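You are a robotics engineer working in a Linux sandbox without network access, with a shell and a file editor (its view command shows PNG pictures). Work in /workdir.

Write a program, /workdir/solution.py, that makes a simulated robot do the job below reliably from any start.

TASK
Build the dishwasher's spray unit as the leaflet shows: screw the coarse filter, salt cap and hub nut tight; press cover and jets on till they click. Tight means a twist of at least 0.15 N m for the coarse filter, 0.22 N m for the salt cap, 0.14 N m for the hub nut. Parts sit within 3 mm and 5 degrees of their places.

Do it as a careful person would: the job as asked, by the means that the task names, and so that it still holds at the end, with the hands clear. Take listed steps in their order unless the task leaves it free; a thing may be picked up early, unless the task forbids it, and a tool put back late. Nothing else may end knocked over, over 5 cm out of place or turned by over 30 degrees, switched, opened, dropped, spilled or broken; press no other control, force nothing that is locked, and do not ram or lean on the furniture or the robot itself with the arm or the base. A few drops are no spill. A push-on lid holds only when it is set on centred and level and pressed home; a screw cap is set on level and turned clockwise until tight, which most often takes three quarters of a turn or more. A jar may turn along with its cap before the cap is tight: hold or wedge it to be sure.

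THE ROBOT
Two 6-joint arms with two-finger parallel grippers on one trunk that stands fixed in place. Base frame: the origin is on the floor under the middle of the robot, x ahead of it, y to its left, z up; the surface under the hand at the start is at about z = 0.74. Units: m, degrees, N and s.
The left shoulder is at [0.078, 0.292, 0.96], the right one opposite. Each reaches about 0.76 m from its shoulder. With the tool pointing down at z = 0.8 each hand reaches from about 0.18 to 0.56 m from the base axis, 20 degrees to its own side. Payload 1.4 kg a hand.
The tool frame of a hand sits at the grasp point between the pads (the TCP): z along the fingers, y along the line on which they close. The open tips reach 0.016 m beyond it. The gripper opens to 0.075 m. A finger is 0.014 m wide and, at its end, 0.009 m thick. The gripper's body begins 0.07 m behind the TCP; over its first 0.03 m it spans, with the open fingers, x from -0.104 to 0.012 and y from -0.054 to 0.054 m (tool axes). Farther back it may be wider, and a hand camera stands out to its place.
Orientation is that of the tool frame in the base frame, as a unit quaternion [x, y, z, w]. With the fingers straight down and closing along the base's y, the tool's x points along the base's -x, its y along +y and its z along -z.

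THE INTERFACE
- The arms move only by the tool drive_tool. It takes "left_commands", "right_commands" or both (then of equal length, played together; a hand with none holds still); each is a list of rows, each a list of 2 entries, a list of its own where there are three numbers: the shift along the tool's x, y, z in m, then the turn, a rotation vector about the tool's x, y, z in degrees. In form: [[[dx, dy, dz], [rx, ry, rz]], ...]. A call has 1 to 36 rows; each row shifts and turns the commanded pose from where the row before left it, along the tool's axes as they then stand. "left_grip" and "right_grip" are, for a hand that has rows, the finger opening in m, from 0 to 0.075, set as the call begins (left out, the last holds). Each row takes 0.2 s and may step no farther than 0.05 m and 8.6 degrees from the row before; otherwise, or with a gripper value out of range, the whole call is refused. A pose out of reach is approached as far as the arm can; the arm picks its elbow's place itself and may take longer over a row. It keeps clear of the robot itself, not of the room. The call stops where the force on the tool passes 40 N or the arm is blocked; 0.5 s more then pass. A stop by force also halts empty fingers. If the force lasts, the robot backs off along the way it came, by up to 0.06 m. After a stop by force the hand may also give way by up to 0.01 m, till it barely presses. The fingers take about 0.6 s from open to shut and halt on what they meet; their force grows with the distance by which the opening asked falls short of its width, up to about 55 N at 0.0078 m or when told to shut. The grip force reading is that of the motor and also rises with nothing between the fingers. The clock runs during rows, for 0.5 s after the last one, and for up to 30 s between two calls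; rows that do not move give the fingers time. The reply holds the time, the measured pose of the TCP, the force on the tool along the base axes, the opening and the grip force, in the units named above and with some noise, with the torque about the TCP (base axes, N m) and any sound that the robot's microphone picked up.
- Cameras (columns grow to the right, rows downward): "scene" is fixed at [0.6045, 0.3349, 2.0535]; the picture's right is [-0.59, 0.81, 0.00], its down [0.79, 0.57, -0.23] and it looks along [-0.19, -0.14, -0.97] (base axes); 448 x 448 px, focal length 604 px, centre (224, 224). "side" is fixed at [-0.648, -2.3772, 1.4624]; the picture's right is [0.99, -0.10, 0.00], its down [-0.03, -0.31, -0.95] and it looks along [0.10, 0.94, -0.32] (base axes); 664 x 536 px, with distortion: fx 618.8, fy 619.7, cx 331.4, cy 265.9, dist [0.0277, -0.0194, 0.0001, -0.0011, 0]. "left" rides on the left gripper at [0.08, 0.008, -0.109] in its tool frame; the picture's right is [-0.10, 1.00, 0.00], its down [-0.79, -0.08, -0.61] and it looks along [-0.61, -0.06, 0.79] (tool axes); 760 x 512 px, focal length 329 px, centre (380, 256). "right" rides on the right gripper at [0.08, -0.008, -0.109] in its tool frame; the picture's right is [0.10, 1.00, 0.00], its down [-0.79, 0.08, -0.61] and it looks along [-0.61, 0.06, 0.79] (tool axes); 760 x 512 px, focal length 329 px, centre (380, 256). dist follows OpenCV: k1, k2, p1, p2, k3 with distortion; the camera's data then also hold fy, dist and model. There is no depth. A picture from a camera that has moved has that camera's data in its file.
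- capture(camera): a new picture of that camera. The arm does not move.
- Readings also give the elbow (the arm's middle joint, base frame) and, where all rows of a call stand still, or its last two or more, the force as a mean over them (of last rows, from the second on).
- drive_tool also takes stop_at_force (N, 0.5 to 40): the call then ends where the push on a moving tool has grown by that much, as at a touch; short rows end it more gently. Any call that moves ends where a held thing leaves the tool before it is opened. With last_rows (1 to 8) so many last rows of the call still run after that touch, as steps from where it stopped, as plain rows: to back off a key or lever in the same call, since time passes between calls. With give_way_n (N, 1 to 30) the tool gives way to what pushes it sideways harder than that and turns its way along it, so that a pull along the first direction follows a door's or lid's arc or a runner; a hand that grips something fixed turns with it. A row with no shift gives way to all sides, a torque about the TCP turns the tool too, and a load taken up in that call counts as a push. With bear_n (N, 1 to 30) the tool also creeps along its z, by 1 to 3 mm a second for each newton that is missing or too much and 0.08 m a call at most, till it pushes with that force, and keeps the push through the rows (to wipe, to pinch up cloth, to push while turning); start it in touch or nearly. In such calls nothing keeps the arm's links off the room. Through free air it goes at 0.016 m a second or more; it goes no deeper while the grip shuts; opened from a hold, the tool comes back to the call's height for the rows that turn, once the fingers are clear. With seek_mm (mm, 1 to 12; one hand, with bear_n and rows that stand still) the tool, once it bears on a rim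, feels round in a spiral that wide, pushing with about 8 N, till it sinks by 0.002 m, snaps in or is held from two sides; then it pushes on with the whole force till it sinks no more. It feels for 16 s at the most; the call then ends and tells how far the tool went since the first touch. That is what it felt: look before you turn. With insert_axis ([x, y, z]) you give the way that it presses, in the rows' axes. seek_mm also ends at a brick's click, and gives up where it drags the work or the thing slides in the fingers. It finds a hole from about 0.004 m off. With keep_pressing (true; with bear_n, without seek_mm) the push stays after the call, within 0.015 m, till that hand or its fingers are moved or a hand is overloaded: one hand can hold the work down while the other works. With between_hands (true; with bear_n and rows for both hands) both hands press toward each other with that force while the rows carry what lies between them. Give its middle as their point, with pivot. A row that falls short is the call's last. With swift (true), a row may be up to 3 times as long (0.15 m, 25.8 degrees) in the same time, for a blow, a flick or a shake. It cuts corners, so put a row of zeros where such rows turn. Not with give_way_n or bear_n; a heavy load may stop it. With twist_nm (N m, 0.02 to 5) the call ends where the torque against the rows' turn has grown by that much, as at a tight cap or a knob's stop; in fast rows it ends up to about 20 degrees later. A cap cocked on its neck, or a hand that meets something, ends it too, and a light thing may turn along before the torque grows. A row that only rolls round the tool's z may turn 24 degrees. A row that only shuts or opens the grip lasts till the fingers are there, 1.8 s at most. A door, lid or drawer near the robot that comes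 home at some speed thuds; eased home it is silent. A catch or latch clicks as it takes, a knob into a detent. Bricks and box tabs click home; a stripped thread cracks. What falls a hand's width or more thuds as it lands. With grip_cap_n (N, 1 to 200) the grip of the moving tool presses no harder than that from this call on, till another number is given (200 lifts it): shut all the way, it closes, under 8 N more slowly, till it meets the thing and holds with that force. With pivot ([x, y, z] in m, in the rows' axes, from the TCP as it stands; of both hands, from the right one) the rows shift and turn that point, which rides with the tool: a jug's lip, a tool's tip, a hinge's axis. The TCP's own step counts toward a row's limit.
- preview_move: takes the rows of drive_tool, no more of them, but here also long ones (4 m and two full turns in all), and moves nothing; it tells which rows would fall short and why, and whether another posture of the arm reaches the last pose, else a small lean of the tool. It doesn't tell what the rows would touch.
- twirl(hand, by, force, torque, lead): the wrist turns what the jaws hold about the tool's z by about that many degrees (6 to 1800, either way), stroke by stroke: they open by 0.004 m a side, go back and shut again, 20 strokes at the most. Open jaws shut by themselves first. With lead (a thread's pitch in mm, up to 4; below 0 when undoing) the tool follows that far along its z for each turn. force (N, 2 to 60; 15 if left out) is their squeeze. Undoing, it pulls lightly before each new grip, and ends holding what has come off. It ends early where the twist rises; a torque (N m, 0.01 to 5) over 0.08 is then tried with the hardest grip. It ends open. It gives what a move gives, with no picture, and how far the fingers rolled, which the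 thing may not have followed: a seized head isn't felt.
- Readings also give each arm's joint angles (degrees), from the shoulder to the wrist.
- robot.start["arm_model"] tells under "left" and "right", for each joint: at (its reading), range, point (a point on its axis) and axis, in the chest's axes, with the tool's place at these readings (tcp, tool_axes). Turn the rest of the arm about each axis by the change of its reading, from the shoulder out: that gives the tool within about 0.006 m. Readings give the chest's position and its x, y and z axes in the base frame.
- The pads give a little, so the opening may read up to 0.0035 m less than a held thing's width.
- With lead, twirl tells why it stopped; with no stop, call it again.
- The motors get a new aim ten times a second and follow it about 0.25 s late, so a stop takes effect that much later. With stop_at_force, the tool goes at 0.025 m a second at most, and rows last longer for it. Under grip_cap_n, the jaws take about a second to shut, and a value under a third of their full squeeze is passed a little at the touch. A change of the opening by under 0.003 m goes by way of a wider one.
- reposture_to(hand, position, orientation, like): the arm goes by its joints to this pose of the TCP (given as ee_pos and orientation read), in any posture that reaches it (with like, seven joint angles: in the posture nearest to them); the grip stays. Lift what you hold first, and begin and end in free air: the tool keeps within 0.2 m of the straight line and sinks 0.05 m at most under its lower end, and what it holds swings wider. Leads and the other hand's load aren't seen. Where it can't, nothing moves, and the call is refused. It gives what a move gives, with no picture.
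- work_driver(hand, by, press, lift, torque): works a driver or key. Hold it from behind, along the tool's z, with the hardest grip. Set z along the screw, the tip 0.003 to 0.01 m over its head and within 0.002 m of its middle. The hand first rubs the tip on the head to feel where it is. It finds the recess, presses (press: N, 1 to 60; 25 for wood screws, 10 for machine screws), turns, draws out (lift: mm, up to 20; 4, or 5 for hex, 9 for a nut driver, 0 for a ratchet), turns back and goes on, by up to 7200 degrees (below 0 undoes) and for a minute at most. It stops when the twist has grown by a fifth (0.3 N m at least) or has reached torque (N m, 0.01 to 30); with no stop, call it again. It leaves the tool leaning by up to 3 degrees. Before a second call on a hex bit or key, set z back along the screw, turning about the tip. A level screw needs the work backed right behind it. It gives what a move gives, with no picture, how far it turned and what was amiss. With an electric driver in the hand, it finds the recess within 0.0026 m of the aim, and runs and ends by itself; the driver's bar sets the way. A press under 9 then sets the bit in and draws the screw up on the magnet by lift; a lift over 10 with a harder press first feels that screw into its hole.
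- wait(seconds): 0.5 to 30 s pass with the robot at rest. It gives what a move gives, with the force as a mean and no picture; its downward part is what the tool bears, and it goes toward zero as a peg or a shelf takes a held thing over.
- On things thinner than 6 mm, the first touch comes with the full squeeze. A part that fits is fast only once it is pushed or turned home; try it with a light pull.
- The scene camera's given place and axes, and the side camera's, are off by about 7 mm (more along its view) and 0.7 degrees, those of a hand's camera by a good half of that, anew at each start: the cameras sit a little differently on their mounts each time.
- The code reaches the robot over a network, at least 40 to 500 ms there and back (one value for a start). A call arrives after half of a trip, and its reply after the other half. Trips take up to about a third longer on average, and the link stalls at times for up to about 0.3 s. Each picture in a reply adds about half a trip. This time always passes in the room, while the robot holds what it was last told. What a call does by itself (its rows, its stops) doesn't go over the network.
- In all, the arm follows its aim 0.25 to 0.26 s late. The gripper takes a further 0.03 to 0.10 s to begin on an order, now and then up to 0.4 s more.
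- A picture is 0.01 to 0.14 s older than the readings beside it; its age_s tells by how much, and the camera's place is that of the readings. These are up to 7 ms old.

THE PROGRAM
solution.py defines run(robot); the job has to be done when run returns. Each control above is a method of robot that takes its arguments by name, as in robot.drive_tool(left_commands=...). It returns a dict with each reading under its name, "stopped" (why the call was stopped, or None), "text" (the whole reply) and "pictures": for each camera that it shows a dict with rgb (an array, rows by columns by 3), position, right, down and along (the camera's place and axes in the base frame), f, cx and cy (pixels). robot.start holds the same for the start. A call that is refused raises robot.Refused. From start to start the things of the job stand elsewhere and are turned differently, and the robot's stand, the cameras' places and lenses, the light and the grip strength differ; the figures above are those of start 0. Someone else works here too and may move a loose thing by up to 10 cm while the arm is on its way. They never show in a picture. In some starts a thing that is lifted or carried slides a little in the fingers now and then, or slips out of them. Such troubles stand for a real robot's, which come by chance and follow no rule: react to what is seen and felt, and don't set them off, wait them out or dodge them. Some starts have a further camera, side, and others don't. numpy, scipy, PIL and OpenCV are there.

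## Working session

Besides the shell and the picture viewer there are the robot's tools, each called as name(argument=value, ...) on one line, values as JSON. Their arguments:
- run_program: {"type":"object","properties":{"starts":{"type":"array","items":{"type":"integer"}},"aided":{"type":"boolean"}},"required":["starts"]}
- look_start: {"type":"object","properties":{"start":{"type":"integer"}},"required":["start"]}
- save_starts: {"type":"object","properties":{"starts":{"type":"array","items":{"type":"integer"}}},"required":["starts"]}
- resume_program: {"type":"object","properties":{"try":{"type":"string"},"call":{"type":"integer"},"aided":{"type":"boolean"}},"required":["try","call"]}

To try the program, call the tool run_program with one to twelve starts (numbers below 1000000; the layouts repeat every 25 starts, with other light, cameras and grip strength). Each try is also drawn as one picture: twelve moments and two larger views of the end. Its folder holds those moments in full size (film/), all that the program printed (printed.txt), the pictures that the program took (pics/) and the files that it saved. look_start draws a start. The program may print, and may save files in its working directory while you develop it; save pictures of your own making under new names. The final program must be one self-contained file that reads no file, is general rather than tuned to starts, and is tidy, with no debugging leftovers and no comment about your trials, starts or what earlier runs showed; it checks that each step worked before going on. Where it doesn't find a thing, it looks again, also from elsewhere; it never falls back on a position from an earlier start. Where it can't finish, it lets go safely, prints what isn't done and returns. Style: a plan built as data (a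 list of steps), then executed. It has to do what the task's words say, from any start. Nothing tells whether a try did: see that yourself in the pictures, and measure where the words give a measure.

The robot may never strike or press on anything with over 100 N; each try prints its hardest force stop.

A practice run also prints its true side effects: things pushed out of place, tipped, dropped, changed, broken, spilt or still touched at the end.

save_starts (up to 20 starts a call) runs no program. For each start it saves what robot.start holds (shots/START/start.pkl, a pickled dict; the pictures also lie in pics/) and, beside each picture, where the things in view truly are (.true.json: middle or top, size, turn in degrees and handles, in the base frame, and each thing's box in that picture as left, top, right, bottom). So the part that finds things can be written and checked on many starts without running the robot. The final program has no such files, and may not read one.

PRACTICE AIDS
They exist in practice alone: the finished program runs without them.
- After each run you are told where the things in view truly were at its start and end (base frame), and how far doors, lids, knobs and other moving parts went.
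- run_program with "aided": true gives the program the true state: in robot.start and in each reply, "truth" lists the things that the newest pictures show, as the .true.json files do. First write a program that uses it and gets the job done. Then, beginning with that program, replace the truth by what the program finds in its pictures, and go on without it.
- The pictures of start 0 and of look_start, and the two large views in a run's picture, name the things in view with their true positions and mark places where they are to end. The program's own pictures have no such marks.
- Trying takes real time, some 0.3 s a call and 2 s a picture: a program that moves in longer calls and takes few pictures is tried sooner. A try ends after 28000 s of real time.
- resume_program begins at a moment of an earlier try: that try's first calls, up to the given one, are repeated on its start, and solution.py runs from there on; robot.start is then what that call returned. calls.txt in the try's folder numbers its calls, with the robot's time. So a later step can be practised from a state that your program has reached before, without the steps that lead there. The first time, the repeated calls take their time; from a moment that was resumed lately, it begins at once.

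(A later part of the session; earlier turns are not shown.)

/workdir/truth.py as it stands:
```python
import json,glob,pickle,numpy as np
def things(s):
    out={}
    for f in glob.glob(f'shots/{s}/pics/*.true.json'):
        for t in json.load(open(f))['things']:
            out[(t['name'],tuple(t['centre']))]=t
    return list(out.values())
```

```bash
cd /workdir && cat ba1.py; ls start0/pics runs/006_start0 runs/006_start0/pics | head -60; cat start0/pics/000_scene.true.json 2>/dev/null | head -c 3000; ls shots/0 shots/0/pics
```

```text
exec(open('src/geom.py').read()); exec(open('shape_old.py').read())
import pickle,sys,os
from scipy.optimize import least_squares
from truth import things
np.set_printoptions(precision=4,suppress=True,linewidth=200)
st,log=pickle.load(open('runs/006_start0/log.pkl','rb'))
P=[l for l in log if l['kind']=='pic']
G=dict(tx=.3585,ty=.1853,tyaw=0,W=.075,ys=-.11,y0=-.05,y1=.15,zb=.075,zr=.082,rb=.002,ny=-.079,nro=.02,nri=.015,nz=.091,nb=.0015,r1=.014,zs=.098,b1=.0015,r2=.009,zt=.132,b2=.0015,zf=.055,sx=0,sy=.095,sr=.0265,dx=-.034,dy=.041,dr=.0105,
 seal_i=.021,washer_i=.0095,fb=.025,fc=.055,fi=.0235,cb=.02,cz0=.04,cz1=.044,ci=.018,chw=.005,chl=.027,hubi=.01,peg1=.13,peg2=.072,pegr=.004,pegz=.018,bz=.01,bw=.019,bx=.055,tw=.012,tl=.145,pz=.003,
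 pbx=-.045,pby=0,pbi=.0265,pbo=.031,psx=.05,psy=0,psi=.016,pso=.02,hx=.01,hy=-.04,hl=.015,hw=.005,hb=.0015,pl=.093,pw=.068,prz=.0035,f=329.3,k1=0,
 bv_valve=.001,bv_cover=.001,bv_nut=.001,bv_cap=.001,bv_oj=.001,bv_wj=.001,r_valve=.009,r_cover=.016,r_nut=.0165,r_cap=.026,r_oj=.008,r_wj=.008,r_seal=.026,r_washer=.017,r_fine=.028,r_coarse=.028,r_hub=.023,z_seal=.005,z_washer=.006)
T0={}
for t in things(0):
    n={'drain valve':'valve','mesh plate':'plate','fine filter':'fine','salt seal':'seal','bearing washer':'washer','spray arm':'arm','pump cover':'cover','coarse filter':'coarse','salt cap':'cap','hub nut':'nut','orange jet':'oj','white jet':'wj'}.get(t['name'])
    if n:
        if n in T0: n+='2'
        T0[n]=t; G[n+'_x'],G[n+'_y']=t['centre'][:2]
        if n in('plate','arm','coarse'): G[n+'_yaw']=np.radians(t['yaw'])
G0=dict(G)
def model(g,n):
    s=Shape()
    if n=='tub':
        W=g['W']
        s.box((-W,g['ys'],0),(W,g['y0']+.01,g['zb']),shade=-1)
        s.box((-W,g['y0'],-.0),(W,g['y1'],g['zr']),bevel=g['rb'],shade=-1); s.boxes.pop()
        s.edges=s.edges[(s.edges[:,2]>.012)&~((np.abs(s.edges[:,1]-g['y0'])<.0125)&(np.abs(s.edges[:,4])<.5))] if 0 else s.edges
        s.boxes=[np.array(b) for b in [((-W,g['ys'],0),(W,g['y0'],g['zb'])),((-W,g['y0'],0),(W,g['y1'],g['zf']))]]
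        e=.0015;zr=g['zr']-e
        s.boxes+=[np.array(b) for b in [((-W+e,g['y0'],0),(-W+.008,g['y1']-e,zr)),((W-.008,g['y0'],0),(W-e,g['y1']-e,zr)),((-W+e,g['y0'],0),(W-e,g['y0']+.008,zr)),((-W+e,g['y1']-.008,0),(W-e,g['y1']-e,zr))]]
        s.use=(s.edges[:,2]>.012)&~((np.abs(s.edges[:,1]+.045)<.0125)&(np.abs(s.edges[:,4])<.5))&~((np.abs(s.edges[:,5])>.5)&(s.edges[:,1]>0))
        n0=len(s.edges)
        s.cylinder(g['nro'],g['zb'],g['nz'],(0,g['ny']),bevel=g['nb'],shade=1)
        s.circle((0,g['ny'],g['nz']),g['nri'],hole=True,crease=True,shade=1)
        s.cylinder(g['r1'],g['zf'],g['zs'],bevel=g['b1'],shade=1); s.cylinder(g['r2'],g['zs']-.005,g['zt'],bevel=g['b2'],shade=1)
        s.circle((g['sx'],g['sy'],g['zf']),g['sr'],hole=True,crease=True,shade=1); s.circle((g['dx'],g['dy'],g['zf']),g['dr'],hole=True,crease=True,shade=1,count=24)
        z=s.edges[n0:,2]; s.use=np.r_[s.use,s.edges[n0:,8]>-.5]
        return s,pose((g['tx'],g['ty'],.74),rot(Z*g['tyaw']))
    t=T0[n]; k=n.rstrip('2'); h=t['size'][2]
    if k in('valve','cover','nut','cap','oj','wj'): s.cylinder(g['r_'+k],0,h,bevel=g['bv_'+k],count=36)
    elif k in('seal','washer'):
        s.cylinder(g['r_'+k],0,g['z_'+k],bore=g[k+'_i']); s.circle((0,0,g['z_'+k]),g[k+'_i'],hole=True); s.circle((0,0,0),g[k+'_i'],hole=True,face=-1)
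    elif k=='fine':
        s.cylinder(g['fb'],0,.06); s.cylinder(g['r_fine'],g['fc'],h); s.circle((0,0,h),g['fi'],hole=True)
    elif k=='coarse':
        s.cylinder(g['cb'],0,g['cz1']); s.cylinder(g['r_coarse'],g['cz0'],g['cz1']); s.circle((0,0,g['cz1']),g['ci'],hole=True,crease=True); s.box((-g['chl'],-g['chw'],g['cz1']),(g['chl'],g['chw'],h),bevel=.0015,count=10)
    elif k=='arm':
        s.cylinder(g['r_hub'],0,h); s.circle((0,0,h),g['hubi'],hole=True,crease=True,shade=1)
        for sx in(1,-1):
            for p in('peg1','peg2'): s.cylinder(g['pegr'],g['bz'],g['pegz'],(sx*g[p],0),count=12,shade=-1)
            for sy in(1,-1):
                for z,f in((0,-Z),(g['bz'],Z)): s.line((sx*g['bx'],sy*g['bw'],z),(sx*.138,sy*g['tw'],z),f,sy*Y,bevel=.002)
            s.boxes.append(np.array([(-.14,-.01,0),(.14,.01,g['bz'])]))
    elif k=='plate':
        s.box((-g['pl'],-g['pw'],0),(g['pl'],g['pw'],g['pz']))
        for a in 'bs':
            s.circle((g[f'p{a}x'],g[f'p{a}y'],g['prz']),g[f'p{a}i'],hole=True); s.circle((g[f'p{a}x'],g[f'p{a}y'],g['prz']),g[f'p{a}o'],crease=True,shade=1)
        s.box((g['hx']-g['hl'],g['hy']-g['hw'],g['pz']),(g['hx']+g['hl'],g['hy']+g['hw'],h),bevel=g['hb'],count=8)
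    s.use=np.ones(len(s.edges),bool)
    return s,pose((g[n+'_x'],g[n+'_y'],t['foot_top_z'][0]),rot(Z*g.get(n+'_yaw',0)))
names=['tub']+list(T0)
def proj(C,Xw,g):
    c=apply(inverse(C),Xw); xy=c[:,:2]/np.maximum(c[:,2:],1e-3); return xy*(1+g['k1']*np.sum(xy*xy,1,keepdims=True))*g['f']+[379.5,255.5]
FING=np.zeros((512,760),np.uint8)
for pl in ([(288,217),(300,217),(306,512),(130,512),(130,378)],[(463,203),(478,203),(665,385),(665,512),(480,512),(464,270)],[(0,375),(760,375),(760,512),(0,512)]): cv2.fillPoly(FING,[np.array(pl)],1)
def measure(i,C,M,g,rng):
    im=P[i]['pic']['rgb'].astype('float32'); out={}
    for n,(s,T) in M.items():
        eye=apply(inverse(T),C[:3,3]); pts,o,ok=s.outline(eye); ok=ok&s.use; W=apply(T,pts)
        ok&=apply(inverse(C),W)[:,2]>.04
        u=proj(C,W,g); ui=np.clip(np.round(u),0,[759,511]).astype(int)
        ok&=(u>5).all(1)&(u[:,0]<755)&(u[:,1]<500)&(FING[ui[:,1],ui[:,0]]==0)
        ok&=~s.hides(eye,pts+o*.0008+unit(eye-pts)*.002)
        for m,(s2,T2) in M.items():
            if m!=n: ok&=~s2.hides(apply(inverse(T2),C[:3,3]),apply(inverse(T2),W),.001)
        idx=np.flatnonzero(ok)
        if len(idx)<4: continue
        u=u[idx]; t=unit(proj(C,apply(T,pts[idx]+1e-4*s.edges[idx,3:6]),g)-u); nn=np.c_[-t[:,1],t[:,0]]
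        nn*=np.sign(np.sum(nn*(proj(C,apply(T,pts[idx]+1e-4*o[idx]),g)-u),1))[:,None]
        d=np.arange(-rng-1,rng+1.01,.5); prof=0
        for a in(-1,0,1):
            q=(u[:,None]+d[None,:,None]*nn[:,None]+a*t[:,None]).astype('float32'); prof=prof+cv2.remap(im,q[...,0],q[...,1],cv2.INTER_LINEAR,borderMode=cv2.BORDER_REPLICATE)/3
        gr=(prof[:,:-3]-prof[:,3:]); dd=d[:-3]+.75; lum=gr.mean(2); chro=np.linalg.norm(gr-lum[...,None],axis=2)
        sh=s.edges[idx,13][:,None]
        mag=np.where(sh==0,np.hypot(lum,2*chro),np.maximum(sh*lum,0))
        sc=mag*np.exp(-.5*(dd/(rng*.7))**2); pk=(mag[:,1:-1]>=mag[:,:-2])&(mag[:,1:-1]>mag[:,2:]); j=np.argmax(sc[:,1:-1]*pk,1)+1; r=np.arange(len(j))
        a,b,c=mag[r,j-1],mag[r,j],mag[r,j+1]; off=dd[j]+.5*np.clip(.5*(a-c)/(a-2*b+c-1e-9),-.5,.5); good=pk[r,j-1]&(b>6)
        out[n]=(idx[good],(u+off[:,None]*nn)[good],nn[good],np.minimum(b[good]/25,1),u[good])
    return out
if os.path.exists('tmp/ba1.pkl'):
    g,C=pickle.load(open('tmp/ba1.pkl','rb')); G.update({k:v for k,v in g.items() if k in G})
else:
    C={i:pose(p,R) for i,(R,p) in pickle.load(open('tmp/cams0.pkl','rb')).items()}
def read(i):
    pic=P[i]['pic']; return pose(pic['position'],Rotation.from_matrix(np.array([pic['right'],pic['down'],pic['along']]).T).as_matrix())
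for i,j in((9,8),(10,4),(13,2),(14,2),(15,2)):
    if i not in C or not os.path.exists('tmp/ba1.pkl'): C[i]=C[j]@inverse(read(j))@read(i)
for a in sys.argv[2:]:
    k,v=a.split('='); G[k]=G0[k]=float(v)
I=sorted(C); keys=list(G)
def resid(n,sT,Ci,m,g):
    s,T=sT; idx,u,nn,w,_=m; pts=s.outline(apply(inverse(T),Ci[:3,3]))[0][idx]
    return np.sum((proj(Ci,apply(T,pts),g)-u)*nn,1)
for rng in eval(sys.argv[1]):
    free=rng>0; rng=abs(rng)
    M={n:model(G,n) for n in names}; meas={i:measure(i,C[i],M,G,rng) for i in I}
    D={}
    if free:
      for k in keys:
        g=dict(G); e=1e-2 if k=='f' else 1e-5; g[k]+=e
        for n in names:
            m=model(g,n)
            if k in('f','k1') or not(np.array_equal(m[0].edges,M[n][0].edges) and np.array_equal(m[1],M[n][1])): D.setdefault(n,[]).append((k,m,g,e))
    N=len(keys)+6*len(I); H=np.zeros((N,N)); b=np.zeros(N); allr=[]
    for ii,i in enumerate(I):
        for n,m in meas[i].items():
            r=resid(n,M[n],C[i],m,G); cols=[];Jm=[]
            for a in range(6): Jm.append((resid(n,M[n],nudged(C[i],1e-5*np.eye(6)[a]),m,G)-r)/1e-5); cols.append(len(keys)+6*ii+a)
            for k,mm,g,e in D.get(n,[]): Jm.append((resid(n,mm,C[i],m,g)-r)/e); cols.append(keys.index(k))
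            Jm=np.clip(np.array(Jm).T,-2e4,2e4); w=m[3]/(1+(r/(rng*.25))**2)/.7**2
            H[np.ix_(cols,cols)]+=Jm.T@(w[:,None]*Jm); b[cols]+=Jm.T@(w*r); allr+=list(r)
        d=difference(C[i],read(i)); c=len(keys)+6*ii+np.arange(6); w=1/np.array([.01]*3+[.05]*3)**2; H[c,c]+=w; b[c]+=w*d
    for j,k in enumerate(keys):
        sg=3 if k=='f' else .01 if k=='k1' else .02 if 'yaw' in k else .0002 if k[-2:] in('_x','_y') else .003
        H[j,j]+=1/sg**2; b[j]+=(G[k]-G0[k])/sg**2
    x=-np.linalg.solve(H,b)
    if free:
        for j,k in enumerate(keys): G[k]+=x[j]
    for ii,i in enumerate(I): C[i]=nudged(C[i],x[len(keys)+6*ii:][:6])
    print(rng,len(allr),np.median(np.abs(allr)))
sd=np.sqrt(np.diag(np.linalg.inv(H)))
print(' '.join(f'{k}={G[k]*1000:.2f}({sd[j]*1000:.2f})' for j,k in enumerate(keys)))
for i in I: d=difference(C[i],read(i)); print(i,np.round(d[:3]*1000,1),np.round(np.degrees(d[3:]),2))
pickle.dump((G,C),open('tmp/ba1.pkl','wb'))
M={n:model(G,n) for n in names}
for i in I:
    im=cv2.resize(np.clip(255*(P[i]['pic']['rgb'][:380,:,::-1]/220)**.8,0,255).astype('uint8'),None,fx=2,fy=2,interpolation=cv2.INTER_CUBIC)
    for n,m in measure(i,C[i],M,G,2).items():
        for u,v in zip(m[1],m[4]): cv2.circle(im,np.int32((v*2+.5)*16),20,(0,255,0) if np.linalg.norm(u-v)<.7 else (0,0,255),-1,cv2.LINE_AA,4)
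    cv2.imwrite(f'tmp/ba_{i}.png',im)
runs/006_start0:
calls.txt
film
film.png
log.pkl
pics
printed.txt
solution.py

runs/006_start0/pics:
000_left.json
000_left.png
000_right.json
000_right.png
000_scene.json
000_scene.png
000_side.json
000_side.png
003_left.json
003_left.png
006_left.json
006_left.png
008_left.json
008_left.png
010_left.json
010_left.png
013_left.json
013_left.png
015_left.json
015_left.png
017_left.json
017_left.png
020_left.json
020_left.png
022_left.json
022_left.png
024_left.json
024_left.png
027_left.json
027_left.png
029_left.json
029_left.png
032_left.json
032_left.png
034_left.json
034_left.png
036_left.json
036_left.png
038_left.json
038_left.png
041_left.json
041_left.png
043_left.json
043_left.png
045_left.json
045_left.png
048_left.json
048_left.png

start0/pics:
shots/0:
pics
start.pkl

shots/0/pics:
000_left.json
000_left.png
000_left.true.json
000_right.json
000_right.png
000_right.true.json
000_scene.json
000_scene.png
000_scene.true.json
000_side.json
000_side.png
000_side.true.json
```

View /workdir/start0/pics/000_left.png

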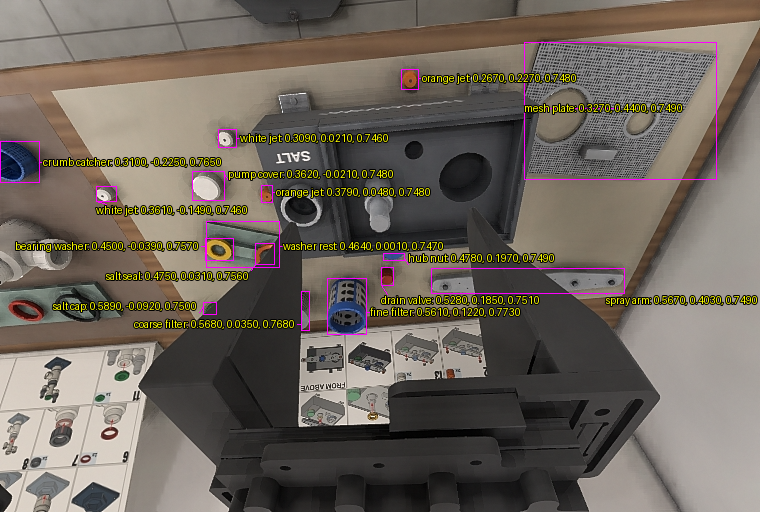

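View /workdir/start0/pics/000_scene.png

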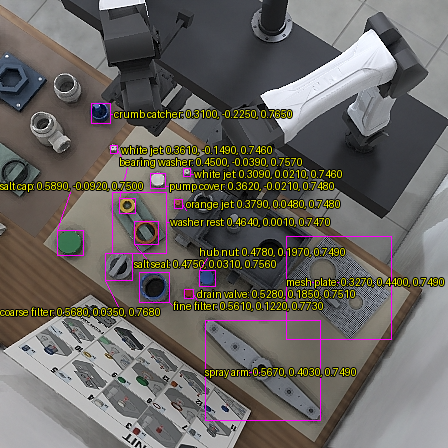

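```bash
cd /workdir && python3 -c "
from truth import things
for t in things(0): print(t)
"; python3 -c "
import json; d=json.load(open('/workdir/shots/0/pics/000_left.true.json')); print(d.keys()); print({k:v for k,v in d.items() if k!='things'})
import pickle; st=pickle.load(open('/workdir/shots/0/start.pkl','rb')); print(st.keys()); print(st['arm_model']); print(st['text'])"
```

```text
{'name': 'drain valve', 'centre': [0.528, 0.185, 0.751], 'size': [0.018, 0.018, 0.022], 'yaw': -108.0, 'tilt': 0, 'foot_top_z': [0.74, 0.762], 'box': [381, 267, 393, 285]}
{'name': 'mesh plate', 'centre': [0.327, 0.44, 0.749], 'size': [0.186, 0.136, 0.019], 'yaw': 82.0, 'tilt': 0, 'foot_top_z': [0.74, 0.759], 'box': [524, 42, 716, 179]}
{'name': 'fine filter', 'centre': [0.561, 0.122, 0.773], 'size': [0.056, 0.056, 0.066], 'yaw': -91.0, 'tilt': 0, 'foot_top_z': [0.74, 0.806], 'box': [327, 278, 366, 334]}
{'name': 'salt seal', 'centre': [0.475, 0.031, 0.756], 'size': [0.052, 0.052, 0.005], 'yaw': -110.0, 'tilt': 0, 'foot_top_z': [0.754, 0.759], 'box': [255, 243, 274, 264]}
{'name': 'bearing washer', 'centre': [0.45, -0.039, 0.757], 'size': [0.034, 0.034, 0.006], 'yaw': -110.0, 'tilt': 0, 'foot_top_z': [0.754, 0.76], 'box': [205, 238, 233, 260]}
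{'name': 'spray arm', 'centre': [0.567, 0.403, 0.749], 'size': [0.3, 0.046, 0.018], 'yaw': -94.0, 'tilt': 0, 'foot_top_z': [0.74, 0.758], 'box': [431, 268, 624, 293]}
{'name': 'pump cover', 'centre': [0.362, -0.021, 0.748], 'size': [0.032, 0.032, 0.016], 'yaw': 89.0, 'tilt': 0, 'foot_top_z': [0.74, 0.756], 'box': [192, 171, 224, 200]}
{'name': 'coarse filter', 'centre': [0.568, 0.035, 0.768], 'size': [0.056, 0.056, 0.056], 'yaw': -178.0, 'tilt': 0, 'foot_top_z': [0.74, 0.796], 'box': [301, 291, 309, 330]}
{'name': 'salt cap', 'centre': [0.589, -0.092, 0.75], 'size': [0.052, 0.052, 0.02], 'yaw': -110.0, 'tilt': 0, 'foot_top_z': [0.74, 0.76], 'box': [203, 302, 216, 314]}
{'name': 'hub nut', 'centre': [0.478, 0.197, 0.749], 'size': [0.033, 0.033, 0.018], 'yaw': 10.0, 'tilt': 0, 'foot_top_z': [0.74, 0.758], 'box': [383, 253, 404, 260]}
{'name': 'orange jet', 'centre': [0.267, 0.227, 0.748], 'size': [0.016, 0.016, 0.016], 'yaw': 7.0, 'tilt': 0, 'foot_top_z': [0.74, 0.756], 'box': [401, 69, 418, 89]}
{'name': 'orange jet', 'centre': [0.379, 0.048, 0.748], 'size': [0.016, 0.016, 0.016], 'yaw': 151.0, 'tilt': 0, 'foot_top_z': [0.74, 0.756], 'box': [261, 185, 272, 202]}
{'name': 'white jet', 'centre': [0.361, -0.149, 0.746], 'size': [0.016, 0.016, 0.013], 'yaw': -124.0, 'tilt': 0, 'foot_top_z': [0.74, 0.753], 'box': [96, 186, 116, 201]}
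{'name': 'white jet', 'centre': [0.309, 0.021, 0.746], 'size': [0.016, 0.016, 0.013], 'yaw': -19.0, 'tilt': 0, 'foot_top_z': [0.74, 0.753], 'box': [218, 129, 236, 147]}
{'name': 'crumb catcher', 'centre': [0.31, -0.225, 0.765], 'size': [0.04, 0.04, 0.05], 'yaw': -90.0, 'tilt': 0, 'foot_top_z': [0.74, 0.79], 'box': [0, 141, 39, 182]}
{'name': 'washer rest', 'centre': [0.464, 0.001, 0.747], 'size': [0.124, 0.064, 0.014], 'yaw': -110.0, 'tilt': 0, 'foot_top_z': [0.74, 0.754], 'box': [206, 221, 279, 267]}
dict_keys(['time_s', 'things'])
{'time_s': 0.0}
dict_keys(['stopped', 'text', 'time_s', 'left_ee_pos', 'left_orientation', 'left_wrist_force', 'left_moment', 'left_width', 'left_gripper_force', 'left_joint angles', 'left_elbow', 'right_ee_pos', 'right_orientation', 'right_wrist_force', 'right_moment', 'right_width', 'right_gripper_force', 'right_joint angles', 'right_elbow', 'chest position', 'chest axes', 'pictures', 'arm_model'])
{'left': {'at': [23.67, 3.57, 0.0, 92.79, 83.48, 89.71, 23.72], 'range': [[-148.0, 173.0], [-88.0, 118.0], [0.0, 0.0], [2.0, 175.0], [-88.0, 88.0], [2.0, 178.0], [-118.0, 118.0]], 'point': [[0.06, 0.3, -0.0409], [0.0783, 0.2919, 0.0], [0.0783, 0.2919, 0.0], [0.0934, 0.2853, 0.2635], [0.3225, 0.1849, 0.296], [0.3588, 0.169, 0.2221], [0.3227, 0.1847, 0.1867]], 'axis': [[0.0, 0.0, -1.0], [0.4015, 0.9159, 0.0], [0.0, 0.0, 0.0], [0.4015, 0.9159, 0.0], [0.4015, 0.9159, 0.0], [0.9159, -0.4015, 0.0028], [-0.0005, 0.0058, 1.0]], 'slides': [False, False, False, False, False, False, False], 'tcp': [0.2787, 0.1839, 0.0557], 'tool_axes': [[-1.0, -0.0008, -0.0005], [-0.0008, 1.0, -0.0058], [0.0005, -0.0058, -1.0]]}, 'right': {'at': [45.36, 20.6, 0.0, 71.95, 87.44, 89.71, 45.14], 'range': [[-148.0, 173.0], [-88.0, 118.0], [0.0, 0.0], [2.0, 175.0], [-88.0, 88.0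], [2.0, 178.0], [-118.0, 118.0]], 'point': [[0.06, -0.3, -0.0409], [0.074, -0.2858, 0.0], [0.074, -0.2858, 0.0], [0.1393, -0.2197, 0.2471], [0.3132, -0.0436, 0.2962], [0.3409, -0.0155, 0.2222], [0.3131, -0.0435, 0.1869]], 'axis': [[0.0, 0.0, 1.0], [-0.7115, 0.7027, 0.0], [0.0, 0.0, 0.0], [-0.7115, 0.7027, 0.0], [-0.7115, 0.7027, 0.0], [-0.7027, -0.7115, -0.0001], [-0.0034, 0.0036, -1.0]], 'slides': [False, False, False, False, False, False, False], 'tcp': [0.2686, -0.0432, 0.056], 'tool_axes': [[-1.0, -0.0038, 0.0034], [-0.0038, 1.0, 0.0036], [-0.0034, 0.0036, -1.0]]}}
time_s: 0.0
left_ee_pos: [0.2788, 0.1839, 1.0158]
left_orientation: [0.0, 1.0, -0.003, 0.0]
left_wrist_force: [0.0, -0.1, 0.1]
left_moment: [0.0, 0.01, 0.0]
left_width: 0.0747
left_gripper_force: 0.1
left_joint angles: [23.7, 3.6, 0.0, 92.8, 83.5, 89.7, 23.7]
left_elbow: [0.0955, 0.2829, 1.223]
right_ee_pos: [0.2686, -0.0432, 1.016]
right_orientation: [-0.002, 1.0, 0.002, -0.002]
right_wrist_force: [-0.1, -0.1, -0.6]
right_moment: [0.0, -0.04, -0.03]
right_width: 0.0752
right_gripper_force: 0.2
right_joint angles: [45.4, 20.6, 0.0, 71.9, 87.4, 89.7, 45.1]
right_elbow: [0.1382, -0.221, 1.2077]
chest position: [-0.0001, -0.0001, 0.9601]
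chest axes: [[1.0, 0.0, 0.0], [0.0, 1.0, 0.0], [0.0, 0.0, 1.0]]
```

```bash
cd /workdir && python3 -c "
import cv2,glob,numpy as np
fs=sorted(glob.glob('runs/006_start0/pics/0[0-9][0-9]_left.png'))[1:]
ims=[cv2.resize(cv2.imread(f),None,fx=.5,fy=.5,interpolation=cv2.INTER_AREA) for f in fs]
for f,i in zip(fs,ims): cv2.putText(i,f[-12:-9],(5,250),0,.6,(0,255,255),2)
cv2.imwrite('tmp/a.png',np.vstack([np.hstack(ims[i:i+4]) for i in range(0,20,4)]))
"; ls runs/005_start0/pics runs/004_start0/pics | head -60
```

```text
runs/004_start0/pics:
000_left.json
000_left.png
000_right.json
000_right.png
000_scene.json
000_scene.png
000_side.json
000_side.png
003_left.json
003_left.png
005_left.json
005_left.png
008_left.json
008_left.png
010_left.json
010_left.png
012_left.json
012_left.png
014_left.json
014_left.png

runs/005_start0/pics:
000_left.json
000_left.png
000_right.json
000_right.png
000_scene.json
000_scene.png
000_side.json
000_side.png
005_left.json
005_left.png
007_left.json
007_left.png
009_left.json
009_left.png
012_left.json
012_left.png
014_left.json
014_left.png
016_left.json
016_left.png
019_left.json
019_left.png
021_left.json
021_left.png
023_left.json
023_left.png
026_left.json
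026_left.png
```

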